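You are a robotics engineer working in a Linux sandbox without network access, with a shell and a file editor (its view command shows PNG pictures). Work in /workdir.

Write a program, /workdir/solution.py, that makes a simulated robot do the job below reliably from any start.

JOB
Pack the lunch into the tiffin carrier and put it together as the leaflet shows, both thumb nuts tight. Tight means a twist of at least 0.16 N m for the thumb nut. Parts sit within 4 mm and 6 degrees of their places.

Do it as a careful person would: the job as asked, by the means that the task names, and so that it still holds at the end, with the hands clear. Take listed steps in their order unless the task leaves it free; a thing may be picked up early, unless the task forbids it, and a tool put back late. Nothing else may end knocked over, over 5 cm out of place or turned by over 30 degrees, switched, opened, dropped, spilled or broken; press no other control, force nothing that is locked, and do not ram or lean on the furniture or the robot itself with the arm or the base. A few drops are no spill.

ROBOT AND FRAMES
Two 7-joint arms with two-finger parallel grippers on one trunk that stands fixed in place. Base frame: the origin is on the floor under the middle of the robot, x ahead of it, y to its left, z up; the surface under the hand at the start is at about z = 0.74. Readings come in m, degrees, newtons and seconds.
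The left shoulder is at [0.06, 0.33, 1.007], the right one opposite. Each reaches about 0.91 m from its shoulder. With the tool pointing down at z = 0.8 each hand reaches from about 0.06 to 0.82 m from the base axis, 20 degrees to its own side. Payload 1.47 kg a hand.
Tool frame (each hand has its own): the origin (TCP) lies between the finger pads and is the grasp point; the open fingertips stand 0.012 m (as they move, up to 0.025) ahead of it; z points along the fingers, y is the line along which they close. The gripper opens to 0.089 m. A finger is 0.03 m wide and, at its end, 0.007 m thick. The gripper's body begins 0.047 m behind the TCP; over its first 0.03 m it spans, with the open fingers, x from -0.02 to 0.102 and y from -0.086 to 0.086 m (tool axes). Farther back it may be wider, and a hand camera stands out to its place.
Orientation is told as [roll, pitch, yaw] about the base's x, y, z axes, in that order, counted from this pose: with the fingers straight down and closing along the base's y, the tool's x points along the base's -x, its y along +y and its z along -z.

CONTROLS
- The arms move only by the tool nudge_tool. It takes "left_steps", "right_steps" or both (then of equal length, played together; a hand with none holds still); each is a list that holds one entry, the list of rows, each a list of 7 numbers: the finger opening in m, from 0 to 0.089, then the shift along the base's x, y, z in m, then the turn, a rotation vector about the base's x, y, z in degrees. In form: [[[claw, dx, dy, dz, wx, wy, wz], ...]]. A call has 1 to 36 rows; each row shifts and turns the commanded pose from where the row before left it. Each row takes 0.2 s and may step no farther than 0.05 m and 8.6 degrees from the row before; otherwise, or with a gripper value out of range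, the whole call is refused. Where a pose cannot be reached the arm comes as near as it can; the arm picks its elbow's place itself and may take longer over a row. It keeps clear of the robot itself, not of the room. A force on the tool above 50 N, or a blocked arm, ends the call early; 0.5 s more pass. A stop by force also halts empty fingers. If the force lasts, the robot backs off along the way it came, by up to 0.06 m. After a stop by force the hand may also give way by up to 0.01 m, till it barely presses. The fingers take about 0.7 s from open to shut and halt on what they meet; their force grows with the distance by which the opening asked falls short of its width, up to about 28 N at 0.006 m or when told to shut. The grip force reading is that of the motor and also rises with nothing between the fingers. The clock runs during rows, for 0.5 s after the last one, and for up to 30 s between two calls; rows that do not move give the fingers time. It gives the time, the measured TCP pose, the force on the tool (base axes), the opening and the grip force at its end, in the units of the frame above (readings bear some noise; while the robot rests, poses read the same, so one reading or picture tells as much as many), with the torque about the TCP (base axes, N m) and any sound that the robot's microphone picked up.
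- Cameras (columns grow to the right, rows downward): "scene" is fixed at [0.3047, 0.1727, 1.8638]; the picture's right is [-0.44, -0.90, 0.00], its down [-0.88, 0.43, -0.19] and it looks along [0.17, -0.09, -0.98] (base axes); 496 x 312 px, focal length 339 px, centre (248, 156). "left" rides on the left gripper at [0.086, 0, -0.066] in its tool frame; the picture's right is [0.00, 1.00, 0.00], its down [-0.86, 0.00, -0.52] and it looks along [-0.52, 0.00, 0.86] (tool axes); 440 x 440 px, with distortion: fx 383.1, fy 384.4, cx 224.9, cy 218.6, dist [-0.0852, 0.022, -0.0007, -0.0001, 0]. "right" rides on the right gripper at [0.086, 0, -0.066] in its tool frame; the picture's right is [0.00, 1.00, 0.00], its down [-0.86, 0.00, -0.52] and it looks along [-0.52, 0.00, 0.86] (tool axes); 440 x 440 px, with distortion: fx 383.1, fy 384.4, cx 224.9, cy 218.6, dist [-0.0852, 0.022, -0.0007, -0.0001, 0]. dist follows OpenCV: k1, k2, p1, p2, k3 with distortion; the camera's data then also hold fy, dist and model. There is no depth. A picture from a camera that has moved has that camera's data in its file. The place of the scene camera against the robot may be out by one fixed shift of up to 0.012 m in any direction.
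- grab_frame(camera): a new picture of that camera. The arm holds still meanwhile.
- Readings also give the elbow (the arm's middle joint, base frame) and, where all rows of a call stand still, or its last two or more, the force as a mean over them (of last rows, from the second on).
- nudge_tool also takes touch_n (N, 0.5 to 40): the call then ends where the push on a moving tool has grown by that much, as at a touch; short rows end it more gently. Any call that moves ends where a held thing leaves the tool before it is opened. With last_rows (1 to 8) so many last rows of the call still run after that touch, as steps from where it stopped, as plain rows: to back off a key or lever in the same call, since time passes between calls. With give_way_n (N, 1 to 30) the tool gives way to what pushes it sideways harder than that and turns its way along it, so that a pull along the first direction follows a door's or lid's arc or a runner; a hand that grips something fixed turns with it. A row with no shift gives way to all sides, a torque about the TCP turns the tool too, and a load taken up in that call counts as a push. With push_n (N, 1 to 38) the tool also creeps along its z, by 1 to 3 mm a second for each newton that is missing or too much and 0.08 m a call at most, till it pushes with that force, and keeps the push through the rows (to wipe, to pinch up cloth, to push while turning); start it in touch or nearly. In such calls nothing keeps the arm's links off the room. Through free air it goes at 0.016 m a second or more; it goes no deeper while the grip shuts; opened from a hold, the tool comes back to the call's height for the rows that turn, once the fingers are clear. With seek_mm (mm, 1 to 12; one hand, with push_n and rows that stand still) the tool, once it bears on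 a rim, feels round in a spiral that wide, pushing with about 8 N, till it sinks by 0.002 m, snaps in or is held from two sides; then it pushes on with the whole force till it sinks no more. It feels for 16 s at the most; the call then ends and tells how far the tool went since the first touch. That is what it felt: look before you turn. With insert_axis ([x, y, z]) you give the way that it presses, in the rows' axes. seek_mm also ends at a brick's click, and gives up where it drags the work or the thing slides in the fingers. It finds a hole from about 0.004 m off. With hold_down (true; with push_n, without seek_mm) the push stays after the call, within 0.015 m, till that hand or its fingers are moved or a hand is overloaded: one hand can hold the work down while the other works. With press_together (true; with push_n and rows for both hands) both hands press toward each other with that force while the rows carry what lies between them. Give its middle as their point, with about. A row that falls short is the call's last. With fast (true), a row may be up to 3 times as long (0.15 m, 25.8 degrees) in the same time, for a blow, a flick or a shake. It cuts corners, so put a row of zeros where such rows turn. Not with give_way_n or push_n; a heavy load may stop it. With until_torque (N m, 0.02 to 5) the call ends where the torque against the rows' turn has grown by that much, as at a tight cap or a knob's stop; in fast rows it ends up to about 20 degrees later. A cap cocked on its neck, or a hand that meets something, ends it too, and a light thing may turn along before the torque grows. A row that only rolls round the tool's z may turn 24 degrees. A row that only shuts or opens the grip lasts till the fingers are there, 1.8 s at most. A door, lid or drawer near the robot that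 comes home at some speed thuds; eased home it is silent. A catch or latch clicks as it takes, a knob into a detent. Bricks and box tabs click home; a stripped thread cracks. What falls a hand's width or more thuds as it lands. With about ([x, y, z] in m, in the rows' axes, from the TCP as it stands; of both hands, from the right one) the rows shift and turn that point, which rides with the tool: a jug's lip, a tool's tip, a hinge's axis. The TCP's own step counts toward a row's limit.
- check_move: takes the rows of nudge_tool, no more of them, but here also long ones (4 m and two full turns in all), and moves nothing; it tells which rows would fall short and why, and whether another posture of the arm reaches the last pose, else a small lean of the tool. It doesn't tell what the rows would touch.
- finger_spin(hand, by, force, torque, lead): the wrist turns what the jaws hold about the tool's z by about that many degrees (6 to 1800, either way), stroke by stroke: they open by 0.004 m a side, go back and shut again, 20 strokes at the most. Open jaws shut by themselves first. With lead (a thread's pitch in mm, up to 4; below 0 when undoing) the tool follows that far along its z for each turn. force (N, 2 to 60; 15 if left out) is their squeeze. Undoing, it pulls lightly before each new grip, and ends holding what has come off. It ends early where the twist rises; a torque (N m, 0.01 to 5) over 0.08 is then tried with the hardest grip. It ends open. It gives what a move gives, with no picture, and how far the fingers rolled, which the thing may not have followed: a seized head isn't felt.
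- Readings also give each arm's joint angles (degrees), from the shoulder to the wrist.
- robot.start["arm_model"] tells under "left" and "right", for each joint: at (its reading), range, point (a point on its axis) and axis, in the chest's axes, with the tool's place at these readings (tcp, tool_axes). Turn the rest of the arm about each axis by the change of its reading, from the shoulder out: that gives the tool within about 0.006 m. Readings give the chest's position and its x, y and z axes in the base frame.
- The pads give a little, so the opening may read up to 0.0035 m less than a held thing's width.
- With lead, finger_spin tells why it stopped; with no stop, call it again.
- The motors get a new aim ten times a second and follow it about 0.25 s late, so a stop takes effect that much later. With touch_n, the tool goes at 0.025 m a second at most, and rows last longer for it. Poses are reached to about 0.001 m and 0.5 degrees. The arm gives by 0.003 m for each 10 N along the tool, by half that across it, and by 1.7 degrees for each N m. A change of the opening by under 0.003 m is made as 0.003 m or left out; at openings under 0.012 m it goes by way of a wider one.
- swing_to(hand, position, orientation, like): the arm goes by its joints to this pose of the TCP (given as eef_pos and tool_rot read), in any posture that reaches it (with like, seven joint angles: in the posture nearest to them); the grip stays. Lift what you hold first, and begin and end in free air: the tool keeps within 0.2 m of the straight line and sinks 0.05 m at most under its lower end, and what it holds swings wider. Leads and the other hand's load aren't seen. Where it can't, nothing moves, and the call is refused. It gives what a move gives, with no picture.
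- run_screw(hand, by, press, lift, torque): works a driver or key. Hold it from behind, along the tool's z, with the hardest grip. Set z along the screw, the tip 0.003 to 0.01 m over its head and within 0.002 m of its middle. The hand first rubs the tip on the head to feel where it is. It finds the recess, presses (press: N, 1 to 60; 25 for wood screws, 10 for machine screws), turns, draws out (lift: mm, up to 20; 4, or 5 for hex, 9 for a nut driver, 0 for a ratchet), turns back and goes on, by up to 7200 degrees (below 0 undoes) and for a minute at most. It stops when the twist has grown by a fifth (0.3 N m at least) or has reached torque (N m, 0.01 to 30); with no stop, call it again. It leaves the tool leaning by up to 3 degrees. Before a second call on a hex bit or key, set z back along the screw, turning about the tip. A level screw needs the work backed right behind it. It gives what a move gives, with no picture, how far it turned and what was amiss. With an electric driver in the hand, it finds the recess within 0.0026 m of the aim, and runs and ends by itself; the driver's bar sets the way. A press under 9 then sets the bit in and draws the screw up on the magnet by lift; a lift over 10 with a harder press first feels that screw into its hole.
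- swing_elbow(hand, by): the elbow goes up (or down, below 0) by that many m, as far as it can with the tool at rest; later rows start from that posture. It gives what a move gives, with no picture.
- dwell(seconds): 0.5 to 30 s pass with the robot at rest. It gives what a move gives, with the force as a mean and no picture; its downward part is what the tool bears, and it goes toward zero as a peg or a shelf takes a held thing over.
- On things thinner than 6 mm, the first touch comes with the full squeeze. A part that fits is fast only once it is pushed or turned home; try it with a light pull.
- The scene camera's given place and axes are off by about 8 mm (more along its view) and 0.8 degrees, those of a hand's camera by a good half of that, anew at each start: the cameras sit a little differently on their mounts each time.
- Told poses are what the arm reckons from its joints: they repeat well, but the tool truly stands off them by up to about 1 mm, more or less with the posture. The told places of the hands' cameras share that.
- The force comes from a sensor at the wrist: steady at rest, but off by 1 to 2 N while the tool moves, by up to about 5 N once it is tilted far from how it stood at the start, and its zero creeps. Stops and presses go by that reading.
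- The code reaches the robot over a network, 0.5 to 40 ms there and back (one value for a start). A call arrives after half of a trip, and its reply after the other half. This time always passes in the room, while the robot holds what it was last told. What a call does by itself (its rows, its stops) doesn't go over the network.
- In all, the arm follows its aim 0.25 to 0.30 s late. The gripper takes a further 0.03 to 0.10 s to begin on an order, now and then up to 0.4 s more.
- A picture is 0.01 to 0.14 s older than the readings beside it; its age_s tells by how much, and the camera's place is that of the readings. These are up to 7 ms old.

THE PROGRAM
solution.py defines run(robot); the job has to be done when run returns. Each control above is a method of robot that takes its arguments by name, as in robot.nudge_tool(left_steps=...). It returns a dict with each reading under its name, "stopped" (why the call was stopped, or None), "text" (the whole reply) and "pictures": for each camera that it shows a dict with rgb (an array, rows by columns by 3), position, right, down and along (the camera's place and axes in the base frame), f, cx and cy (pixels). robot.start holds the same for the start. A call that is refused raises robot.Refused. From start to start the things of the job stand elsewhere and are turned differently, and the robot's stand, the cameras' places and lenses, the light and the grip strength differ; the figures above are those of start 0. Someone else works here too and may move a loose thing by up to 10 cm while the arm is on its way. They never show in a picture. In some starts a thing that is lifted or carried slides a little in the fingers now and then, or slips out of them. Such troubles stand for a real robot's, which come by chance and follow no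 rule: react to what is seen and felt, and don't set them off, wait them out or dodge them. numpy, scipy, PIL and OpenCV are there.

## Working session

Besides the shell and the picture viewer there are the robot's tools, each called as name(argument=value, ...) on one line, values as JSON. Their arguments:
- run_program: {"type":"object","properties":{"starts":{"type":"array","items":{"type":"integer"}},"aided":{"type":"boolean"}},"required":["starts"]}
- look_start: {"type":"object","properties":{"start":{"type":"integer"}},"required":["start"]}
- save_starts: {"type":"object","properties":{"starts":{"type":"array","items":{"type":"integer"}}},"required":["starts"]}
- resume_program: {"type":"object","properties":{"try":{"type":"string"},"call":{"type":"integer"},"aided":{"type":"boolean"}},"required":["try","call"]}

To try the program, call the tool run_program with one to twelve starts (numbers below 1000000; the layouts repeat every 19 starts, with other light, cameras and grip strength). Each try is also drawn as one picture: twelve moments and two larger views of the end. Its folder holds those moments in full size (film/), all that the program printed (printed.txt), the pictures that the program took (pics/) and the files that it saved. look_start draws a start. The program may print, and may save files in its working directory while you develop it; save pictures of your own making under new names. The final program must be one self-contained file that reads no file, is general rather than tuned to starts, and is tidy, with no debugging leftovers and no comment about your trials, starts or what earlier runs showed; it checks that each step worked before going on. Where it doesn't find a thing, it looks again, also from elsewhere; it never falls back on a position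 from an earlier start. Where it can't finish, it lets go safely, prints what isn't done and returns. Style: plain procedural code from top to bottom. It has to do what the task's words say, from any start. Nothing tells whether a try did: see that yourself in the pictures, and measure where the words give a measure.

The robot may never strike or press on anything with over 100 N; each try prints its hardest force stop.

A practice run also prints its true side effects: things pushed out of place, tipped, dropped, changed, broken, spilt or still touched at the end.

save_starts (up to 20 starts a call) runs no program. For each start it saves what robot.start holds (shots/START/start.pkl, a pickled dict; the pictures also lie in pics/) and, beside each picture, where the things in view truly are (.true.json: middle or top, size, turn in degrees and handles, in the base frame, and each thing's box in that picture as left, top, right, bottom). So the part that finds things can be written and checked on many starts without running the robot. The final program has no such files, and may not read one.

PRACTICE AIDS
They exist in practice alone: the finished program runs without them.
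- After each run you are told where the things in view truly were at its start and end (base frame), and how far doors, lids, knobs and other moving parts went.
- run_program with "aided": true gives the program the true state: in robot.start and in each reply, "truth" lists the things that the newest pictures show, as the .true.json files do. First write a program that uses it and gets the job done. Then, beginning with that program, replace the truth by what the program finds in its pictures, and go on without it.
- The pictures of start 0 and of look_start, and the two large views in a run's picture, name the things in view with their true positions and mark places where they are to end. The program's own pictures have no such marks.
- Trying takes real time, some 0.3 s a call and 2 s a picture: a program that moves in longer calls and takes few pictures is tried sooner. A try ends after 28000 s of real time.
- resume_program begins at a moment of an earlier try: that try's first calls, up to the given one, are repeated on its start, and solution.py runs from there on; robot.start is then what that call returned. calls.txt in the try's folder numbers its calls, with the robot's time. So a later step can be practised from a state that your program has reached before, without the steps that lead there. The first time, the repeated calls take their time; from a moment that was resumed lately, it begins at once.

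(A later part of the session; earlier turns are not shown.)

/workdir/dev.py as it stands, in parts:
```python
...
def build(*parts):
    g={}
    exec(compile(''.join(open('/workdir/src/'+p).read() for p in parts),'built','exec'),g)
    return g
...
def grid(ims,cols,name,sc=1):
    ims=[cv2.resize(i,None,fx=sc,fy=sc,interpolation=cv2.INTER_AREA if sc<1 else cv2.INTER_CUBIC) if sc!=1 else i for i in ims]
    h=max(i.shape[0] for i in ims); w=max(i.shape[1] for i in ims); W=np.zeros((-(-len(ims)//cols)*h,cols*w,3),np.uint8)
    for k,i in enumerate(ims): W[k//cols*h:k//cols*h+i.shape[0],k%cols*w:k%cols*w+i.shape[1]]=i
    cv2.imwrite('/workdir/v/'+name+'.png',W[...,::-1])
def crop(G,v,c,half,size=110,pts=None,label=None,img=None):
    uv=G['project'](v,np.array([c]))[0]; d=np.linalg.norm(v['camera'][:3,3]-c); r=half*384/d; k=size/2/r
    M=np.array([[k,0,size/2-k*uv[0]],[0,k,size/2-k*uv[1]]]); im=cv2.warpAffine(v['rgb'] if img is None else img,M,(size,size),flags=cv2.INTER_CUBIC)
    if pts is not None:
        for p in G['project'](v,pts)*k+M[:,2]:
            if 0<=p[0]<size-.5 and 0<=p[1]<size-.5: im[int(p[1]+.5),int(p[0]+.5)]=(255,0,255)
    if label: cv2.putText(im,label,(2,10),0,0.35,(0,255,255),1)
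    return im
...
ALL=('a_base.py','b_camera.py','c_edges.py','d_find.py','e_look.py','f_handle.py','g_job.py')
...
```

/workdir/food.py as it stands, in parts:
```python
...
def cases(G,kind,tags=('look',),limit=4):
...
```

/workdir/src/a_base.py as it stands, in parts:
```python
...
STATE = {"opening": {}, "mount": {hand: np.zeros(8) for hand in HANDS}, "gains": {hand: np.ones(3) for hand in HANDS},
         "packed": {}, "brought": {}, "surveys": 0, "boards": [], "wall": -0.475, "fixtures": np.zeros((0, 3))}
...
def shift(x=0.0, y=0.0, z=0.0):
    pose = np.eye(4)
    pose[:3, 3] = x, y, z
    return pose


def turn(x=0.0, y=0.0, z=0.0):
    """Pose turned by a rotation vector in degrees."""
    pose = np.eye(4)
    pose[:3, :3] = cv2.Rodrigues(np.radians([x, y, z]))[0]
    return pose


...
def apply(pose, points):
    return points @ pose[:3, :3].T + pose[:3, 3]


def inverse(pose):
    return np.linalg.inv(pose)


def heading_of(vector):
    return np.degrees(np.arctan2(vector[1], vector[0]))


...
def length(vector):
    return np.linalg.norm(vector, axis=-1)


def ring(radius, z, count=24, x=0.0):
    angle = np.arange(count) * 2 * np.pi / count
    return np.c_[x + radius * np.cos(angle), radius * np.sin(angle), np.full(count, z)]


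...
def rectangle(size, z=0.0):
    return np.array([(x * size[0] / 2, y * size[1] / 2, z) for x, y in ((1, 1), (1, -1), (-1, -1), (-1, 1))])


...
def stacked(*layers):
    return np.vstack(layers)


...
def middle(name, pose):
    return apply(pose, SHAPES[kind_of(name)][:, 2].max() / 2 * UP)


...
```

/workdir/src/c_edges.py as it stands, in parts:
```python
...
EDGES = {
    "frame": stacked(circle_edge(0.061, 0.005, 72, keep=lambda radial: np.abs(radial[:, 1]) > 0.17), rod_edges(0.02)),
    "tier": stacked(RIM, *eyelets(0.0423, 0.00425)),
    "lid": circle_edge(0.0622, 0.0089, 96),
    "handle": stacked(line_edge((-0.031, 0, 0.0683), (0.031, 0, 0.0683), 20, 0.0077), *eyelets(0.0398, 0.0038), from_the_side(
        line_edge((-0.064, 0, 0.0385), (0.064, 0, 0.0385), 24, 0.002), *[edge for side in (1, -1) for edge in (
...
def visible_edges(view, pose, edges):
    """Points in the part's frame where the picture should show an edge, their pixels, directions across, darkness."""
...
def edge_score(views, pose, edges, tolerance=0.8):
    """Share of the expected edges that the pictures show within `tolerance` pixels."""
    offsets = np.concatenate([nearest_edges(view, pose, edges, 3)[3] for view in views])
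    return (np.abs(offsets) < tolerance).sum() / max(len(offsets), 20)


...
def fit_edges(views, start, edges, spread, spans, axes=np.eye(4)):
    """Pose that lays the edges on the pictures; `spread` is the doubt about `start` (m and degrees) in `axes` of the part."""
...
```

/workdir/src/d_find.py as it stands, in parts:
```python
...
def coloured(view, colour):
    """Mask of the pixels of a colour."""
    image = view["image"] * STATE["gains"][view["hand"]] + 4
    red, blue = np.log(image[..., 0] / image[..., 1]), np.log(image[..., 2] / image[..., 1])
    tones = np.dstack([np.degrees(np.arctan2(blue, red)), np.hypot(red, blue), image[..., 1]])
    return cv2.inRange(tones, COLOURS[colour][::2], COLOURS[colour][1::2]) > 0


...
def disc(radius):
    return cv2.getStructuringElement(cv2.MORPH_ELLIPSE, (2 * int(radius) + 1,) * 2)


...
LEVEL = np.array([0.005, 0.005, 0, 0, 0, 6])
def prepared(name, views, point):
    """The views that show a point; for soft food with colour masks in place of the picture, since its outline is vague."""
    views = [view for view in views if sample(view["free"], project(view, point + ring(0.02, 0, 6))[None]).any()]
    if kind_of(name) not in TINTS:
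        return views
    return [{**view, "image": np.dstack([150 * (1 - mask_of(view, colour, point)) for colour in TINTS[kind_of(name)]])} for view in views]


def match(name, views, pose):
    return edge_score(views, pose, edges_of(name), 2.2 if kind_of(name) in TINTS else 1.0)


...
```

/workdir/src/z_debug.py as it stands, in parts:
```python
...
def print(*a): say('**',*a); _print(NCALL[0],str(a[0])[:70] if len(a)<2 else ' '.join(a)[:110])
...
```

```bash
cd /workdir && cat src/g_job.py
```

```text
# ---------------------------------------------------------------- putting parts in

HOPS = [(0, 0, 0)] + [hop for size in (1, 2) for hop in (
    *[(*point[:2], 0) for point in ring(0.0012 * size, 0, 6)], (0, 0.0006 * size, 0.45 * size), (0, -0.0006 * size, 0.45 * size),
    (0, 0.0006 * size, -0.45 * size), (0, -0.0006 * size, -0.45 * size))]
HOLE_HEIGHT = {"tier": 0.036, "handle": 0.0, "nut": 0.0}
SIDEWAYS = {"parcel": 0.0285, "pot": 0.028, "nut": ROD_OFFSET}
PARCEL_ROLL = shift(z=0.0165) @ turn(x=7) @ shift(z=-0.014)  # lets the camera's strut pass the rod
SNUG, TIGHT = 0.06, 0.21  # N m
NUT_GRIP_HEIGHT = 0.029


def seats(name):
    """The free places for a part, in the frame's axes."""
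    kind = kind_of(name)
    taken = [seat[:3, 3] for other, seat in STATE["packed"].items() if kind_of(other) == kind and kind in SIDEWAYS]
    places = [turn(z=angle) @ shift(SIDEWAYS.get(kind, 0.0), 0, SEATS[name]) for angle in (0, 180)]
    places = [place for place in places if all(length(place[:3, 3] - spot) > 0.03 for spot in taken)]
    return [place @ turn(z=angle) for place in places for angle in (range(0, 360, 30) if kind in ("lid", "nut") else (0,))]


def best_seat(hold):
    """The place that the hand serves most easily with this grip, or None."""
    options = []
    for seat in seats(hold["name"]):
        pose = PLACES["frame"] @ seat @ hold["grip"]
        if reachable(hold["hand"], pose) and reachable(hold["hand"], shift(z=max(0.0, carry_height(hold) - pose[2, 3])) @ pose):
            options.append((abs(posture(hold["hand"], pose)[0][6]) + 300 * length((pose[:3, 3] - PLACES[hold["name"]][:3, 3])[:2]), seat))
    return min(options, key=lambda option: option[0])[1] if options else None


def plan(name, hands, keep_clear=None):
    """A way to take a part and where to bring it: to its seat if one grip serves for that, else to a free spot."""
    options = holds(name, hands)
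    for hold in options if keep_clear is None else ():
        seat = best_seat(hold) if hold["use"] == "fit" else None
        if seat is not None:
            return hold, seat, None
    for hold in options[:12]:
        rest = free_rest(hold, np.vstack([PLACES["frame"][:3, 3], *([] if keep_clear is None else [keep_clear])]))
        if rest is not None:
            return hold, None, rest
    raise Setback(f"there is no way to take the {name}")


def carrier_seen(hold, view):
    """How well the carrier shows at its place, beside the held part."""
    hidden = outline_mask(view, apply(view["tool"] @ inverse(hold["grip"]), SHAPES[kind_of(hold["name"])]))
    return edge_score([{**view, "free": view["free"] & (hidden == 0)}], PLACES["frame"], edges_of("frame"), 2.0)


def aimed_at_rod(view, goal):
    """A nut's goal moved onto the end of its rod as a near view shows it."""
    start, spread = shift(*goal[:2, 3], PLACES["frame"][2, 3]), np.array([0.002, 0.002, 0.0002, 0, 0, 0])
    pose = fit_edges([view], start, stacked(ROD_END, SLEEVE), spread, (12, 6, 4))
    pose = fit_edges([view], pose, ROD_END, spread / 3, (3, 2.5, 2))
    return shift(*(pose - start)[:2, 3]) @ goal if edge_score([view], pose, ROD_END, 1.0) > 0.4 else goal


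def bring_over(hold, goal):
    """Carries a part to above its place and checks there how it is held and where the carrier stands; returns the goal."""
    pose = goal @ hold["grip"]
    travel(hold["hand"], shift(z=max(0.0, carry_height(hold) - pose[2, 3])) @ pose, carry_height(hold))
    view = measure_hold(hold)
    if carrier_seen(hold, view) < 0.3:
        raise Setback("the carrier has moved")
    return aimed_at_rod(view, goal) if kind_of(hold["name"]) == "nut" else goal


def thread_on(hold, goal):
    """Brings the holes of a part onto the rods, trying round about if it stands on their tips."""
    hand = hold["hand"]
    entry = shift(z=ROD_TOP - SEATS[hold["name"]] - HOLE_HEIGHT[kind_of(hold["name"])] + 0.005)
    for x, y, angle in [hop for hop in HOPS if not hop[2] or kind_of(hold["name"]) != "nut"]:
        settle(hand, entry @ goal @ shift(x, y) @ turn(z=angle) @ hold["grip"])
        if lower(hand, 0.0105) < 0.002:
            return
        move(hand, shift(z=0.007) @ tool_pose(hand))
        measure_hold(hold)
    raise Setback(f"the {hold['name']} does not go onto the rods")


def height_left(hold, goal):
    return tool_pose(hold["hand"])[2, 3] - (goal @ hold["grip"])[2, 3]


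def slide_home(hold, goal):
    """Lowers a part onto its seat; where it catches on the way, the hand gives way to the side."""
    hand = hold["hand"]
    for x, y, _ in HOPS[:7]:
        move(hand, shift(x / 2, y / 2) @ tool_pose(hand))
        lower(hand, height_left(hold, goal) + 0.003, 5)
        if height_left(hold, goal) > 0.0015:
            measure_hold(hold)
        if height_left(hold, goal) < 0.0025:
            return
        move(hand, shift(-x / 2, -y / 2, 0.002) @ tool_pose(hand))
    raise Setback(f"the {hold['name']} does not go down onto its seat")


def lay_in(hold, goal):
    """Lays food or the lid in from above."""
    name, hand = hold["name"], hold["hand"]
    settle(hand, shift(z=max(0.02, 0.95 - (goal @ hold["grip"])[2, 3])) @ goal @ hold["grip"])
    if name == "lid":
        slide_home(hold, goal)
    elif lower(hand, height_left(hold, goal) + 0.002 * (kind_of(name) == "pot")) > 0.014:
        raise Setback(f"the {name} does not go into its tier")


def spin(hand, torque):
    """Turns the nut between the fingers until it resists with a torque; returns the degrees that it took."""
    rolled = 0.0
    for _ in range(5):
        stopped = command("finger_spin", hand=hand, by=1800, lead=1.0, torque=torque, force=15)
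        STATE["opening"][hand] = gap(hand)
        rolled += abs(STATE["reading"].get("fingers rolled", 0.0))
        if stopped:
            break
    slipped = re.search(r"at about ([\d.]+) N m", str(stopped))
    if "torque asked for" not in str(stopped) and not (slipped and float(slipped[1]) > 0.85 * torque):
        raise Setback(f"the nut did not come tight: {stopped}")
    return rolled


def leave_nut(hand):
    set_opening(hand, 0.034)
    move(hand, shift(z=0.03) @ tool_pose(hand), step=0.01)
    rise(hand)
    set_opening(hand, IDLE_OPENING)


def screw_on(hold, goal):
    """Runs a nut down to its seat. The first one is eased off again, since alone it would lever the stack up."""
    hand = hold["hand"]
    lower(hand, height_left(hold, goal) - 0.003, 2.5)
    set_opening(hand, 0.03)
    STATE["hold"] = None
    nut = tool_pose(hand) @ inverse(hold["grip"])
    settle(hand, tool(nut[:3, 3] + NUT_GRIP_HEIGHT * UP, heading_of(tool_pose(hand)[:3, 0])))
    spin(hand, SNUG)
    if hold["name"] == "nut 1":
        set_opening(hand, 0.0)
        move(hand, tool_pose(hand) @ turn(z=-70))
    leave_nut(hand)


def fit_packed(name, views):
    """The pose that the pictures show for a packed part, and how well it fits."""
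    views = prepared(name, views, middle(name, PLACES[name]))
    pose = fit_edges(views, PLACES[name], edges_of(name), LEVEL if kind_of(name) in TINTS else FREE, (8, 6, 4, 3, 2.5))
    return pose, match(name, views, pose)


def sits(name, views):
    pose, score = fit_packed(name, views)
    miss = inverse(PLACES[name]) @ pose
    turned = 0 if kind_of(name) in ROUND else abs(heading_of(miss[:3, 0]))
    distance, angle = (0.005, 10) if kind_of(name) in TINTS else (0.004, 6)
    return score > 0.35 and length(miss[:3, 3] * (1, 1, 1.6)) < distance and max(turned, tilt_of(miss)) < angle


def confirm(name, seat, hand):
    """Checks in new pictures whether a part sits at its place, and if so notes it as packed."""
    loose, STATE["packed"][name] = PLACES[name], seat
    try:
        if sits(name, measure_carrier(hand)):
            return True
    except Setback as setback:
        print(f"No view of the {name} at its place: {setback}.")
    del STATE["packed"][name]
    PLACES[name] = loose
    return False


def install(name):
    """Brings a part to its place in the carrier, by way of a free spot if it needs another grip."""
    if name in STATE["brought"] and confirm(name, *STATE["brought"][name]):
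        return
    if not STATE["packed"]:
        stand_frame()
    for _ in range(6):
        hand = plan(name, HANDS)[0]["hand"]
        measure_carrier(hand)
        views = look_at(hand, name)
        hold, seat, rest = plan(name, HANDS)
        if hold["hand"] != hand or not take(hold, views):
            continue
        if seat is None:
            put_down(hold, rest)
            continue
        STATE["brought"][name] = seat, hand
        goal = bring_over(hold, PLACES["frame"] @ seat @ (PARCEL_ROLL if kind_of(name) == "parcel" else np.eye(4)))
        if kind_of(name) in HOLE_HEIGHT:
            thread_on(hold, goal)
        if kind_of(name) == "nut":
            screw_on(hold, goal)
        else:
            (slide_home if kind_of(name) in HOLE_HEIGHT else lay_in)(hold, goal)
            let_go(hold, goal)
        if not confirm(name, seat, hand):
            raise Setback(f"the {name} does not sit at its place")
        return
    raise Setback(f"the {name} could not be taken in a useful way")


def turning_grip(name):
    """The hand and the heading with which a nut on its rod is turned most easily."""
    options = []
    for hand, heading in itertools.product(HANDS, range(0, 360, 15)):
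        pose = tool(PLACES[name][:3, 3] + NUT_GRIP_HEIGHT * UP, heading)
        if reachable(hand, pose) and reachable(hand, shift(z=0.05) @ pose):
            joints, span = posture(hand, pose)
            options.append((abs(joints[6]) / 900 + span, hand, heading))
    if not options:
        raise Setback(f"the {name} is out of reach")
    return min(options)[1:]


def tighten(name):
    """Tightens a nut; returns the degrees by which it still turned."""
    hand, heading = turning_grip(name)
    pose, score = fit_packed(name, measure_carrier(hand))
    if score < 0.35:
        raise Setback(f"the {name} is not on its rod")
    grasp = tool((*pose[:2, 3], PLACES[name][2, 3] + NUT_GRIP_HEIGHT), heading)
    travel(hand, shift(z=0.03) @ grasp)
    set_opening(hand, 0.036)
    if move(hand, grasp, step=0.003, touch_n=4):
        raise Setback(f"the fingers met something at the {name}")
    settle(hand, grasp)
    rolled = spin(hand, TIGHT)
    leave_nut(hand)
    return rolled


# ---------------------------------------------------------------- making room

def workable(pose):
    """True if both hands can serve a carrier that stands at this pose."""
    return all(reachable(hand, tool(apply(pose, np.array([side * ROD_OFFSET, 0, 0.26])), heading_of(side * pose[:3, 0])))
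               and reachable(hand, tool(pose[:3, 3] + 0.29 * UP, heading_of(pose[:3, 0]) + 90 * side + 90))
               for hand in HANDS for side in (1, -1))


def stands_level(pose):
    foot = apply(pose, SHAPES["frame"][:64])
    margin = 0.0 if pose is PLACES["frame"] else 0.008
    return tilt_of(pose) < 1 and np.ptp(np.r_[table_height(foot, margin), table_height(foot[:48], -0.02)]) == 0


def in_the_way(spot):
    return [name for name in SEATS if distance_to(spot[None], cloud_of(name))[0] < (0.09 if kind_of(name) in ("tier", "lid") else 0.11)]


def work_place():
    """Where the carrier is best put together: within the reach of both hands, with as little as may be to move for it."""
    options = []
    poses = [PLACES["frame"]] + [shift(*spot) @ turn(z=90 + np.clip(350 * spot[1], -35, 35)) for spot in level_spots(0.07)]
    for pose in poses:
        reach = max(length((pose[:3, 3] - SHOULDER[hand])[:2]) for hand in HANDS)
        if reach < 0.68 and stands_level(pose):
            moves = sum(1 if kind_of(name) in ("parcel", "pot", "nut", "noodles") else 2.5 for name in in_the_way(pose[:3, 3]))
            options.append((moves + (pose is not PLACES["frame"]) + 20 * max(0, reach - 0.57) + 9 * (not workable(pose)), pose))
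    return min(options, key=lambda option: option[0])[1]


def set_aside(name, spot):
    for _ in range(4):
        if name not in in_the_way(spot):
            return
        hand = plan(name, HANDS, spot)[0]["hand"]
        views = look_at(hand, name)
        hold, _, rest = plan(name, HANDS, spot)
        if hold["hand"] == hand and take(hold, views):
            put_down(hold, rest)
    raise Setback(f"the {name} is still in the way")


def frame_move(goal):
    """A grip on a rod with which the frame can be brought to a pose, and that pose (or the same turned about)."""
    cloud = obstacles("frame")
    options = [(hold["cost"] + effort(hold["hand"], end @ hold["grip"], 0.024, cloud), hold, end)
               for hold in holds("frame", HANDS) for end in (goal, goal @ turn(z=180))]
    cost, hold, end = min(options, key=lambda option: option[0], default=(np.inf, None, None))
    if cost == np.inf:
        raise Setback("there is no way to move the frame")
    return hold, end


def stand_frame():
    """Stands the frame where both hands can work on it, with room round it."""
    goal = work_place()
    moving = goal is not PLACES["frame"]
    for name in in_the_way(goal[:3, 3]):
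        set_aside(name, goal[:3, 3])
    if moving:
        views = look_at(frame_move(goal)[0]["hand"], "frame")
        hold, end = frame_move(goal)
        if not take(hold, views):
            raise Setback("the frame has moved")
        put_down(hold, end)


# ---------------------------------------------------------------- the job

def free_hands():
    """Sets down what is held, and lifts both hands clear."""
    hold = STATE.get("hold")
    if hold and holding(hold["hand"]):
        rise(hold["hand"], carry_height(hold))
        rest = free_rest(hold, PLACES["frame"][None, :3, 3]) if hold["name"] != "frame" else None
        try:
            put_down(hold, hold["part"] if rest is None else rest)
        except Setback:
            lower(hold["hand"], (tool_pose(hold["hand"]) @ inverse(hold["grip"]))[2, 3] - TABLE)
    STATE["hold"] = None
    for hand in HANDS:
        set_opening(hand, min(IDLE_OPENING, max(gap(hand) + 0.006, 0.015)))
        rise(hand)
        set_opening(hand, IDLE_OPENING)


def take_stock():
    views = survey()
    map_table(views)
    if STATE["packed"]:
        find_carrier(views, TABLE_AREA)
    find_loose_parts(views)


def persist(step, *arguments):
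    """Does a step; after a setback it frees the hands, looks round and tries again."""
    for attempt in range(5):
        try:
            if attempt:
                free_hands()
            if attempt and step is not explore:
                take_stock()
            return step(*arguments)
        except Setback as setback:
            print(f"Setback: {setback}.")
    raise Setback(f"gave up after {attempt + 1} attempts")


def tighten_in_turn():
    """Goes from nut to nut until neither of them gives any more."""
    rolls = []
    for name in ("nut 1", "nut 2") * 6:
        rolls.append(persist(tighten, name))
        if len(rolls) > 2 and max(rolls[-2:]) < 15:
            return
    raise Setback("the nuts keep giving")


def run(robot):
    STATE.update(robot=robot, reading=robot.start, hold=None)
    for hand in HANDS:
        set_opening(hand, IDLE_OPENING)
    try:
        persist(explore)
        for name in SEATS:
            persist(install, name)
        tighten_in_turn()
        print("The carrier is packed and both nuts are tight.")
    except Setback as setback:
        print(f"Not done ({setback}):", ", ".join([name for name in SEATS if name not in STATE["packed"]] + ["tightening the nuts"]))
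    try:
        free_hands()
        for hand in HANDS:
            park(hand)
    except Setback as setback:
        print(f"The hands are not parked: {setback}.")
```

```bash
cd /workdir && cat src/z_debug.py src/z_drops.py; cat resume.py; cat lg.sh; cat dev.py; cat food.py; cat t5.py; cat ed.py; nproc; ls runs | tail -30
```

```text
# ======== debug wrapper (development only)
import pickle, time, traceback
NAMES={'tiffin frame':'frame','green tier':'green tier','yellow tier':'yellow tier','pink tier':'pink tier','sticky rice parcel':'parcel','dressing pot':'red pot','peanut pot':'blue pot','noodle salad helping':'noodles','tiffin lid':'lid','carrying handle':'handle','thumb nut':'nut'}
LOG=[]; TAG=['']; NCALL=[0]
_print=print; OUT=open('dbg.txt','w')
def say(*a): _print('%4d %4.0fs'%(NCALL[0],STATE['reading']['time_s']),*a,file=OUT,flush=True)
def print(*a): say('**',*a); _print(NCALL[0],str(a[0])[:70] if len(a)<2 else ' '.join(a)[:110])
def versus(name,pose):
    ts=[t for l in LOG[-3:][::-1] for t in l['truth'] or [] if NAMES.get(t['name'])==sort_of(name)]
    if not ts: return 'at %s y%.0f t%.0f'%(middle(name,pose).round(3),heading_of(pose[:3,0]),tilt_of(pose))
    c=middle(name,pose); t=min(ts,key=lambda t:round(length(c-t['centre']),2))
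    return 'at %s err %s y%.1f t%.0f/%d'%(c.round(3),((c-t['centre'])*1000).round(1),0 if kind_of(name) in ROUND else (heading_of(pose[:3,0])-t['yaw']+90)%180-90,tilt_of(pose),t['tilt'])
_command=command
def command(name,**a):
    NCALL[0]+=1
    try: s=_command(name,**a)
    except Setback: NCALL[0]-=1; say('  refused',name,a); raise
    if s and not ('touch_n' in a and 'changed by as' in s): say('  stop',name,s[:150])
    if name=='finger_spin': h=a['hand']; say('  spin',a['torque'],STATE['reading'].get('fingers rolled'),STATE['reading'].get('strokes'),STATE['reading'][h+'_eef_pos'],STATE['reading'][h+'_moment'],STATE['reading'][h+'_ft_force'])
    return s
def take_picture(hand):
    play(hand,[np.zeros(6)]); NCALL[0]+=1
    r=STATE['robot'].grab_frame(camera=hand); pic=dict(r['pictures'][hand]); view=make_view(hand,pic,tool_pose(hand),gap(hand))
    cv2.imwrite('d%03d.png'%len(LOG),pic.pop('rgb')[...,::-1])
    LOG.append(dict(tag=TAG[0],hand=hand,pic=pic,tool=tool_pose(hand),gap=gap(hand),truth=r.get('truth'),call=NCALL[0],state=pickle.dumps(({k:v for k,v in STATE.items() if k not in('robot','reading','fixtures')},PLACES))))
    return view
def wrap(fname,after=None,tag=None):
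    f=globals()[fname]
    def g(*a,**k):
        old=TAG[0]
        if tag: TAG[0]=tag(*a)
        try: r=f(*a,**k)
        finally: TAG[0]=old
        if after: after(r,*a)
        return r
    globals()[fname]=g
def keep(label):
    pickle.dump(({k:v for k,v in STATE.items() if k not in('robot','reading')},PLACES),open('state_%04d.pkl'%NCALL[0],'wb')); pickle.dump(LOG,open('log.pkl','wb')); say('==',label)
def stock(r,*a):
    for n,p in PLACES.items():
        if n in STATE['packed']: continue
        ts=[t for l in LOG[-40:] for t in l['truth'] or [] if NAMES.get(t['name'])==sort_of(n)]
        if ts:
            t=min(ts,key=lambda t:length(middle(n,p)-t['centre'])); e=middle(n,p)-t['centre']
            if length(e)>0.003 or abs(tilt_of(p)-t['tilt'])>5: say('  survey',n,(e*1000).round(),round(tilt_of(p)),t['tilt'])
    say('  wall %.3f'%STATE['wall'],'missing',[n for n in SEARCH_ORDER if n not in PLACES])
wrap('survey',tag=lambda *a:'survey'); wrap('calibrate',tag=lambda *a:'cal')
wrap('fit_mount',lambda r,h,*a:say('mount',h,(STATE['mount'][h]*np.r_[[1000]*3,[1]*5]).round(2),'%.2f'%r))
wrap('find_loose_parts',stock)
wrap('look_at',lambda r,h,n:say('look',h,n,versus(n,PLACES[n])),lambda h,n:'look '+n)
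wrap('measure_carrier',lambda r,h:say('carrier',h,len(LOG),PLACES['frame'][:3,3].round(4),'%.2f'%heading_of(PLACES['frame'][:3,0]),'m%.2f/%.2f'%(match('frame',r,PLACES['frame']),edge_score(r,PLACES['frame'],carrier_edges((),.11),1.)),versus('frame',PLACES['frame']).split('err')[-1]),lambda h:'carrier')
wrap('take',lambda r,hold,v:say('take',hold['hand'],hold['name'],hold['use'],r,'c%.2f'%hold['cost'],versus(hold['name'],hold['part']),'gap',gap(hold['hand']),STATE['reading'][hold['hand']+'_grip_force']),lambda hold,v:'hover '+hold['name'])
_measure_hold=measure_hold
def measure_hold(hold):
    TAG[0]='held '+hold['name']; g=hold['grip']; r=_measure_hold(hold); d=inverse(g)@hold['grip']; p=LOG[-1]['tool']@inverse(hold['grip']); dp=inverse(LOG[-1]['tool']@inverse(g))@p
    say('held',len(LOG)-1,'moved',(dp[:3,3]*1000).round(1),Rotation.from_matrix(dp[:3,:3]).as_rotvec(degrees=True).round(1),'m%.2f'%edge_score([r],p,HELD_EDGES.get(kind_of(hold['name']),RIM),1.),versus(hold['name'],p).split('err')[-1]); return r
_edge_score=edge_score
def edge_score(*a): STATE['dbg']=_edge_score(*a); return STATE['dbg']
wrap('lower',lambda r,h,d,*a:say('  lower %.1f left %.1f'%(d*1000,r*1000),'z',STATE['reading'][h+'_eef_pos'][2],STATE['reading'][h+'_ft_force'],STATE['reading'][h+'_moment']))
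wrap('carrier_seen',lambda r,h,v:say('  seen %.2f'%r))
wrap('aimed_at_rod',lambda r,v,g:say('  rod',((r-g)[:2,3]*1e3).round(1),'m%.2f'%STATE['dbg']))
wrap('put_down',lambda r,hold,g:say('put',hold['name'],g[:3,3].round(3)))
_confirm=confirm; _fit_edges=fit_edges
def fit_edges(*a): STATE['dbgp']=_fit_edges(*a); return STATE['dbgp']
def confirm(n,s,h):
    try: return _confirm(n,s,h)
    finally: m=inverse(PLACES['frame']@s)@STATE['dbgp']; say('confirm',n,'m%.2f'%STATE['dbg'],'fit',(m[:3,3]*1e3).round(1),'%.0f t%.0f'%(heading_of(m[:3,0]),tilt_of(m)),'seat',versus(n,PLACES['frame']@s).split('err')[-1])
_persist=persist
def persist(step,*a):
    if RESUME and (step.__name__=='explore' or step.__name__=='install' and a[0] in STATE['packed']) and step.__name__ not in RESUME[1:]: return
    keep(step.__name__+str(a)); return _persist(step,*a)
RESUME=PRELUDE=None
_run=run
def run(robot):
    t0=time.time()
    if RESUME:
        s,p=pickle.loads(RESUME[0]); STATE.update(s); PLACES.update(p)
    if PRELUDE: STATE.update(robot=robot,reading=robot.start,hold=None); STATE['opening']={h:gap(h) for h in HANDS}; PRELUDE()
    try: _run(robot)
    except Exception: say(traceback.format_exc()); _print(traceback.format_exc()[-300:])
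    finally: keep('end %.0f s real, %.0f s cpu'%(time.time()-t0,time.process_time()))

# ======== practice: drop some parts on purpose
_take=take; DROPS={}
def take(hold,views):
    if not DROPS:
        rng=np.random.default_rng(int(STATE['robot'].start['left_eef_pos'][0]*1e4))
        for n in ['handle','nut 1']+list(rng.choice(['parcel 1','parcel 2'],1))+list(rng.choice(['red pot','blue pot','nut 2','lid','pink tier','noodles'],2,replace=False)):
            DROPS[str(n)]=(0,0) if n in('lid','pink tier','noodles') else [(60,0),(0,60)][n=='handle' or rng.random()<.4]
    r=_take(hold,views); n,h=hold['name'],hold['hand']
    if r and DROPS.get(n):
        lean,roll=DROPS[n]; DROPS[n]=None; p=hold['part'][:3,3]
        if lean or roll: travel(h,tool((p[0],p[1],0.87),heading_of(p-SHOULDER[h]),lean*.75)@turn(x=roll*.75))
        else: move(h,shift(z=0.15)@hold['part']@hold['grip'])
        set_opening(h,0.089); say('DROP',n,lean,roll); check_hold(hold)
    return r
"""python resume.py RUN CALL [prelude code] [steps...]: builds solution.py with the debug wrapper and a saved state."""
import sys,subprocess,base64,zlib
run,call=sys.argv[1],int(sys.argv[2]); pre=sys.argv[3] if len(sys.argv)>3 else ''
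b=open('/workdir/runs/%s/state_%04d.pkl'%(run,call),'rb').read()
open('/tmp/z_resume.py','w').write('import base64,zlib\nRESUME=(zlib.decompress(base64.b64decode(%r)),*%r)\n'%(base64.b64encode(zlib.compress(b)).decode(),sys.argv[4:])+('def PRELUDE():\n    '+pre+'\n' if pre else ''))
subprocess.run(['/workdir/mk.sh','src/z_debug.py','/tmp/z_resume.py'])
#!/bin/bash
# lg.sh RUN FROM TO : compact log between two calls
awk -v a=$2 -v b=$3 '$1>=a && $1<=b' /workdir/runs/$1/dbg.txt | grep -v " carrier \| seen \|  wall\|== inst" | sed -E 's/^ *([0-9]+) +[0-9]+s +/\1 /; s/ +/ /g; s/\[ /[/g; s/stopped in //; s/; the commanded.*//; s/ \[[-0-9., ]*\] \[[-0-9., ]*\]$//' | cut -c1-140
import pickle,glob,sys,os,time
def build(*parts):
    g={}
    exec(compile(''.join(open('/workdir/src/'+p).read() for p in parts),'built','exec'),g)
    return g
import numpy as np, cv2
RUNS=sorted(glob.glob('/workdir/runs/014_*'))+sorted(glob.glob('/workdir/runs/013_*'))
NAMES={'tiffin frame':'frame','green tier':'green tier','yellow tier':'yellow tier','pink tier':'pink tier','sticky rice parcel':'parcel','dressing pot':'red pot','peanut pot':'blue pot','noodle salad helping':'noodles','tiffin lid':'lid','carrying handle':'handle','thumb nut':'nut'}
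def load_run(G,run,want=None):
    L=pickle.load(open(run+'/log.pkl','rb')); V=[]; T={}
    for i,l in enumerate(L):
        for t in l['truth'] or []:
            if 'size' in t:
                n=NAMES.get(t['name'],t['name'])
                if not any(k[0]==n and np.linalg.norm(np.subtract(k[1],t['centre']))<0.01 for k in T): T[(n,tuple(t['centre']))]=t
        if want and not any(l['tag'].startswith(w) for w in want): continue
        shot=dict(l['pic']); shot['rgb']=cv2.imread(run+'/d%03d.png'%i)[...,::-1].copy()
        v=G['make_view'](l['hand'],shot,l['tool'],l['gap']); v['tag']=l['tag']; v['i']=i; v['truth']=l['truth']; V.append(v)
    truth=[dict(t,name=k[0],pose=G['shift'](t['centre'][0],t['centre'][1],t['centre'][2]-t['size'][2]/2)@G['turn'](z=t['yaw'])) for k,t in T.items()]
    return V,truth
def grid(ims,cols,name,sc=1):
    ims=[cv2.resize(i,None,fx=sc,fy=sc,interpolation=cv2.INTER_AREA if sc<1 else cv2.INTER_CUBIC) if sc!=1 else i for i in ims]
    h=max(i.shape[0] for i in ims); w=max(i.shape[1] for i in ims); W=np.zeros((-(-len(ims)//cols)*h,cols*w,3),np.uint8)
    for k,i in enumerate(ims): W[k//cols*h:k//cols*h+i.shape[0],k%cols*w:k%cols*w+i.shape[1]]=i
    cv2.imwrite('/workdir/v/'+name+'.png',W[...,::-1])
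def crop(G,v,c,half,size=110,pts=None,label=None,img=None):
    uv=G['project'](v,np.array([c]))[0]; d=np.linalg.norm(v['camera'][:3,3]-c); r=half*384/d; k=size/2/r
    M=np.array([[k,0,size/2-k*uv[0]],[0,k,size/2-k*uv[1]]]); im=cv2.warpAffine(v['rgb'] if img is None else img,M,(size,size),flags=cv2.INTER_CUBIC)
    if pts is not None:
        for p in G['project'](v,pts)*k+M[:,2]:
            if 0<=p[0]<size-.5 and 0<=p[1]<size-.5: im[int(p[1]+.5),int(p[0]+.5)]=(255,0,255)
    if label: cv2.putText(im,label,(2,10),0,0.35,(0,255,255),1)
    return im
def setup(G,run,want):
    S=G['STATE']; S['mount']=pickle.load(open('/workdir/mounts.pkl','rb'))[run]; V,T=load_run(G,run,want)
    for h in G['HANDS']:
        S['gains'][h]=np.ones(3); G['balance_colours'](h,[v for v in V if v['hand']==h and v['tag']=='survey'])
    S['boards']=[(t['pose'],np.array(t['size'][:2])) for t in T if 'board' in t['name']]
    return V,T
def err(G,n,P,t):
    d=(G['middle'](n,P)-t['centre'])*1000; y=(G['heading_of'](P[:3,0])-t['yaw']+90)%180-90 if G['kind_of'](n) not in G['ROUND'] else 0
    return '%.0f,%.0f,%.0f y%.0f t%.0f%s'%(*d,y,G['tilt_of'](P),'/%d'%t['tilt'] if t['tilt'] else '')
ALL=('a_base.py','b_camera.py','c_edges.py','d_find.py','e_look.py','f_handle.py','g_job.py')
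def restore(G,run,i):
    """State as it was at picture i of a debug run; returns the view."""
    L=pickle.load(open(run+'/log.pkl','rb')); l=L[i]; s,p=pickle.loads(l['state']); G['STATE'].update(s); G['PLACES'].clear(); G['PLACES'].update(p)
    f=sorted(glob.glob(run+'/state_*.pkl'))[-1]; G['STATE']['fixtures']=pickle.load(open(f,'rb'))[0]['fixtures']
    G['STATE']['reading']={h+'_joint angles':[0]*7 for h in G['HANDS']}
    return pic(G,run,i,L)
def pic(G,run,i,L):
    l=L[i]; shot=dict(l['pic']); shot['rgb']=cv2.imread(run+'/d%03d.png'%i)[...,::-1].copy()
    v=G['make_view'](l['hand'],shot,l['tool'],l['gap']); v.update(tag=l['tag'],i=i,truth=l['truth']); return v
def overlay(G,v,pose,edges,sc=2,col=(255,0,255),im=None):
    im=cv2.resize(v['rgb'],None,fx=sc,fy=sc,interpolation=cv2.INTER_CUBIC) if im is None else im
    for p in G['visible_edges'](v,pose,edges)[1]: cv2.circle(im,tuple(np.round((p+.5)*sc-.5).astype(int).tolist()),1,col,-1)
    return im
"""Near views of food with truth: cases(G, kind) -> list of (label, name, views, true pose, gains, boards)."""
from dev import *
def cases(G,kind,tags=('look',),limit=4):
    out=[]
    for run in sorted(glob.glob('runs/01[67]_*')+glob.glob('runs/02[3-9]_*')):
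        if not os.path.exists(run+'/log.pkl'): continue
        L=pickle.load(open(run+'/log.pkl','rb')); seen=[]
        for i,l in enumerate(L):
            if not l['truth']: continue
            s,p=pickle.loads(l['state'])
            if 'look' in tags and l['tag'].startswith('look '+kind) and L[i-1]['tag']==l['tag'] and (i+1==len(L) or L[i+1]['tag']!=l['tag']): n=l['tag'][5:]; idx=[i-1,i]
            elif 'tier' in tags and l['tag']=='carrier' and L[i-2]['tag']=='carrier' and L[i-3]['tag'].startswith('held '+kind): n=L[i-3]['tag'][5:]; idx=[i-2,i-1,i]
            else: continue
            T=[t for j in idx for t in L[j]['truth'] if NAMES.get(t['name'])==G['sort_of'](n)]
            if not T or n not in p: continue
            t=min(T,key=lambda t:np.linalg.norm(G['middle'](n,p[n])-t['centre']))
            if t['tilt']>3 or np.linalg.norm(G['middle'](n,p[n])-t['centre'])>.05: continue
            key=(n,tuple(np.round(t['centre'],2)))
            if seen.count(key)>=(2 if t['centre'][2]>.76 else limit): continue
            seen.append(key); G['STATE'].update(s)
            P=G['shift'](*t['centre'][:2],t['centre'][2]-t['size'][2]/2)@G['turn'](z=t['yaw'])
            out.append(('%s/%d'%(run[5:].replace('_start','.'),i),n,[pic(G,run,j,L) for j in idx],P,s,p))
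    return out
from food import *
from scipy.optimize import minimize
G=build(*ALL); globals().update({k:v for k,v in G.items() if not k.startswith('__') and k not in('grid',)})
C=cases(G,'parcel'); print(len(C))
def closed(v,c):
    m=coloured(v,'green')|coloured(v,'leaf'); px=length(v['camera'][:3,3]-c)/v['focal'][0]
    m=cv2.morphologyEx(m.astype(np.uint8),cv2.MORPH_CLOSE,disc(0.005/px))
    return {**v,'image':np.dstack([150*(1-cv2.GaussianBlur(m.astype(np.float32),(0,0),1.))]*2)}
D=[]
for lab,n,V,P,s,p in C[::2]:
    STATE.update(s); W=[closed(v,middle(n,P)) for v in V]; D.append((W,fit_edges(W,P,EDGES['parcel'],LEVEL/3,(6,4,3))))
def model(x):
    r0,r1,r2,a,b,h,z1,z2=x*1e-3
    return stacked(*[ring(r,z,12)+c for r,z in ((r0,0),(r1,z1),(r1,z2),(r2,h)) for c in rectangle((a,b))])
def cost(x):
    o=np.concatenate([nearest_edges(w,P,model(x),5)[3] for W,P in D for w in W]); return np.mean(np.minimum(np.nan_to_num(o,nan=3)**2,9)**.5)
x=np.array([2,6,2,25,39,26,6,22.]); print(cost(x))
r=minimize(cost,x,method='Powell',options=dict(maxfev=260,xtol=.1),bounds=[(0,6),(2,9),(0,6),(18,34),(32,48),(22,30),(2,10),(16,25)]); print(r.x.round(1),r.fun)
for m in (x,r.x): print(np.round([edge_score(W,P,model(m),2.2) for W,P in D],2))
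def rep(path,*pairs):
    p='/workdir/src/'+path; s=open(p).read()
    for a,b in zip(pairs[::2],pairs[1::2]):
        assert s.count(a)==1,(s.count(a),a)
        s=s.replace(a,b)
    open(p,'w').write(s)
2
014_start25
014_start3
014_start8
014_start9
015_start0
015_start14
015_start3
016_start0
016_start12
016_start14
016_start3
016_start4
016_start6
017_start0
017_start1
017_start3
017_start4
017_start6
017_start7
018_start3
019_start3
020_start3
021_start3
022_start3
023_start11
023_start12
023_start15
023_start2
023_start4
023_start6
```

```bash
cd /workdir && cat > t6.py <<'EOF'
from food import *
G=build(*ALL); globals().update({k:v for k,v in G.items() if not k.startswith('__') and k not in('grid',)})
NEW=stacked(*[ring(r,z,12)+c for r,z in ((0.0009,0),(0.0055,0.010),(0.0055,0.0235),(0.0021,0.0297)) for c in rectangle((0.0248,0.0384))])
def cl(v,c,cols,r=0.005):
    m=np.any([coloured(v,k) for k in cols],axis=0); px=length(v['camera'][:3,3]-c)/v['focal'][0]
    m=cv2.morphologyEx(m.astype(np.uint8),cv2.MORPH_CLOSE,disc(r/px))
    return 150*(1-cv2.GaussianBlur(m.astype(np.float32),(0,0),1.))
opts={'both':[('green','leaf')]*2,'mix':[('green','leaf'),('leaf',)],'leaf':[('leaf',)]*2,'g,l':[('green',),('leaf',)]}
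for tag in ('look','tier'):
    C=cases(G,'parcel',(tag,)); print(tag,len(C))
    for o,ch in opts.items():
        R=[]
        for lab,n,V,P,s,p in C:
            STATE.update(s); c=middle(n,P); W=[{**v,'image':np.dstack([cl(v,c,k) for k in ch])} for v in V]
            Q=fit_edges(W,P@shift(.002,-.002)@turn(z=4),NEW,LEVEL,(12,8,6,4,3,2.5)); d=inverse(P)@Q
            R.append((length(d[:2,3])*1e3,abs(heading_of(d[:3,0])),edge_score(W,Q,NEW,2.2)))
        R=np.array(R); print(o,'dist',np.percentile(R[:,0],[50,90,100]).round(1),'ang',np.percentile(R[:,1],[50,90,100]).round(1),'match',np.percentile(R[:,2],[0,10,50]).round(2))
    if tag=='tier':
        ims=[]
        for lab,n,V,P,s,p in C[::3][:8]:
            STATE.update(s); c=middle(n,P); v=V[0]
            ims+= [crop(G,v,c,.06,130,label=lab),crop(G,v,c,.06,130,img=np.dstack([cl(v,c,('leaf',))]*3).astype(np.uint8))]
        grid(ims,8,'a')
EOF
time python t6.py
```

```text
look 58
both dist [0.7 1.1 1.4] ang [0.3 2.  4.2] match [0.8  0.85 0.91]
mix dist [0.6 1.1 1.7] ang [0.3 1.2 2.4] match [0.79 0.86 0.91]
leaf dist [0.7 1.2 1.7] ang [0.3 1.  2.3] match [0.55 0.77 0.85]
g,l dist [0.6 1.1 1.7] ang [0.3 1.4 2.7] match [0.73 0.84 0.89]
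tier 37
both dist [1.7 3.2 4.8] ang [0.8 3.8 9.7] match [0.   0.38 0.48]
mix dist [0.8 3.  4.9] ang [0.7 4.2 9.7] match [0.   0.62 0.76]
leaf dist [0.8 3.1 5. ] ang [0.5 4.  9.6] match [0.   0.58 0.68]
g,l dist [0.8 3.9 6.5] ang [ 0.8  4.8 12.4] match [0.   0.6  0.74]
real	0m25.732s
user	0m23.184s
sys	0m2.576s
```

```bash
cd /workdir && cat > t7.py <<'EOF'
exec(open('t6.py').read().split("opts=")[0])
C=cases(G,'parcel',('tier',)); ims=[]
for lab,n,V,P,s,p in C:
    STATE.update(s); c=middle(n,P); W=[{**v,'image':np.dstack([cl(v,c,k) for k in [('green','leaf'),('leaf',)]])} for v in V]
    Q=fit_edges(W,P@shift(.002,-.002)@turn(z=4),NEW,LEVEL,(12,8,6,4,3,2.5)); d=inverse(P)@Q; m=edge_score(W,Q,NEW,2.2)
    if m<.62 or length(d[:2,3])>.003 or abs(heading_of(d[:3,0]))>4:
        print(lab,n,(d[:3,3]*1e3).round(1),round(heading_of(d[:3,0])),round(m,2),P[2,3])
        for v,w in list(zip(V,W))[:2]:
            pts=apply(Q,visible_edges(w,Q,NEW)[0])
            ims+= [crop(G,v,c,.06,150,label=lab,pts=pts),crop(G,v,c,.06,150,img=np.dstack([w['image'],w['image'][...,:1]]).astype(np.uint8))]
grid(ims,8,'a')
EOF
python t7.py
```

```text
016.12/62 parcel 1 [-0.2 -1.1  0. ] 2 0.58 0.762
017.1/53 parcel 1 [ 1.9 -2.1  0. ] 9 0.69 0.74
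017.4/61 parcel 1 [-2.5 -2.3  0. ] 10 0.9 0.74
017.6/57 parcel 1 [ 1.6 -0.1  0. ] 5 0.58 0.752
023.11/101 parcel 2 [-2.4 -4.3  0. ] -4 0.81 0.74
023.12/144 parcel 1 [-0.1 -0.8  0. ] 0 0.6 0.762
023.12/175 parcel 2 [-3.2 -0.7  0. ] 1 0.62 0.74
023.15/53 parcel 1 [-1.3 -0.8  0. ] 7 0.83 0.74
023.15/89 parcel 2 [-1.6  3.   0. ] 3 0.83 0.74
023.4/133 parcel 1 [ 2. -2.  0.] 4 0.0 0.74
```

View /workdir/v/a.png

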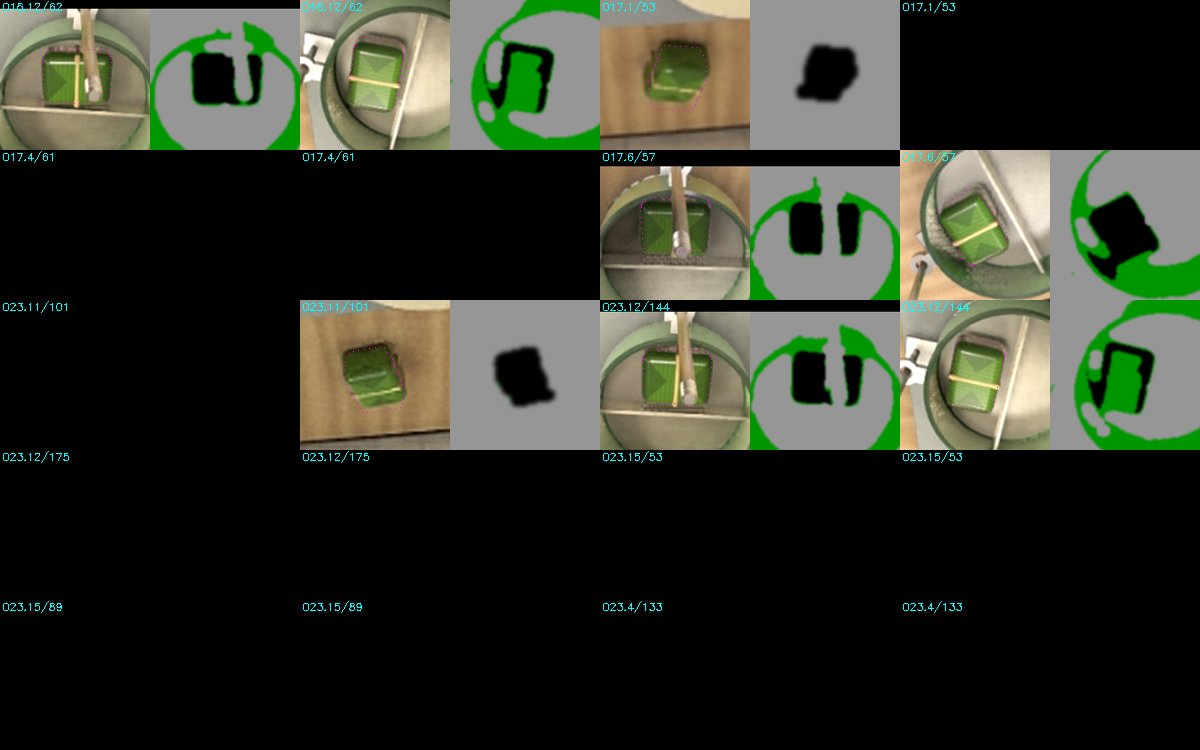

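```bash
cd /workdir && cat > t8.py <<'EOF'
from food import *
G=build(*ALL); globals().update({k:v for k,v in G.items() if not k.startswith('__') and k not in('grid',)})
C=cases(G,'noodles',('look','tier')); print(len(C)); ims=[]
for lab,n,V,P,s,p in C:
    STATE.update(s); c=middle(n,P); W=prepared(n,V,c)
    Q=fit_edges(W,P@shift(.002,-.002)@turn(z=4),EDGES['noodles'],LEVEL,(12,8,6,4,3,2.5)); d=inverse(P)@Q
    print(lab,'z%.3f'%P[2,3],(d[:2,3]*1e3).round(1),round(heading_of(d[:3,0])),round(match(n,W,Q),2))
    ims.append(crop(G,V[0],c,.062,240,label=lab))
grid(ims[::2][:15],5,'a')
EOF
python t8.py
```

```text
33
016.12/36 z0.750 [ 0.8 -0.4] 3 0.74
016.12/117 z0.750 [-1.1  0.7] 3 0.72
016.12/122 z0.858 [-1.4  1.8] 2 0.61
016.14/110 z0.750 [-0.2  0.9] 2 0.8
016.14/115 z0.848 [0.1 1.2] -2 0.72
016.3/110 z0.750 [-0.6 -1.4] -2 0.74
016.3/115 z0.848 [ 1.1 -1.5] 4 0.51
017.0/118 z0.750 [ 0.1 -0.8] 2 0.74
017.0/123 z0.750 [-0.3 -0. ] 0 0.94
017.0/125 z0.750 [-1.   0.2] -1 0.76
017.0/130 z0.848 [1.  1.3] -2 0.72
017.1/115 z0.750 [1.4 0.4] -2 0.73
017.1/120 z0.848 [ 1.4 -1.7] -1 0.71
017.3/110 z0.750 [ 0.7 -1.1] 2 0.71
017.3/115 z0.848 [-0.1 -1.9] 0 0.49
017.4/156 z0.750 [-0.3 -1. ] 1 0.83
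017.4/161 z0.848 [-0.4 -0.5] 2 0.69
017.6/112 z0.750 [ 0.2 -1. ] 2 0.76
017.6/131 z0.750 [ 0.2 -0.4] 2 0.79
017.6/150 z0.750 [-0.2  0.8] 0 0.92
017.6/169 z0.750 [ 0.1 -0.1] 1 0.79
017.6/193 z0.848 [0.2 0.3] 2 0.64
017.7/121 z0.750 [ 1.6 -0.9] 4 0.8
017.7/126 z0.848 [ 1.5 -0.8] 1 0.6
023.11/179 z0.750 [0.7 1.2] -3 0.73
023.11/198 z0.750 [ 0.5 -0. ] 0 0.95
023.12/40 z0.750 [-0.9 -0.9] 1 0.79
023.12/61 z0.750 [-0.6 -1.6] 2 0.78
023.12/237 z0.740 [ 7.  -6.7] 12 0.43
023.12/243 z0.740 [ 7.  -6.4] 12 0.43
023.12/249 z0.740 [ 7.  -6.3] 12 0.39
023.12/255 z0.740 [-1.9  5.5] 2 0.45
023.12/323 z0.858 [-0.3 -0.2] -1 0.65
```

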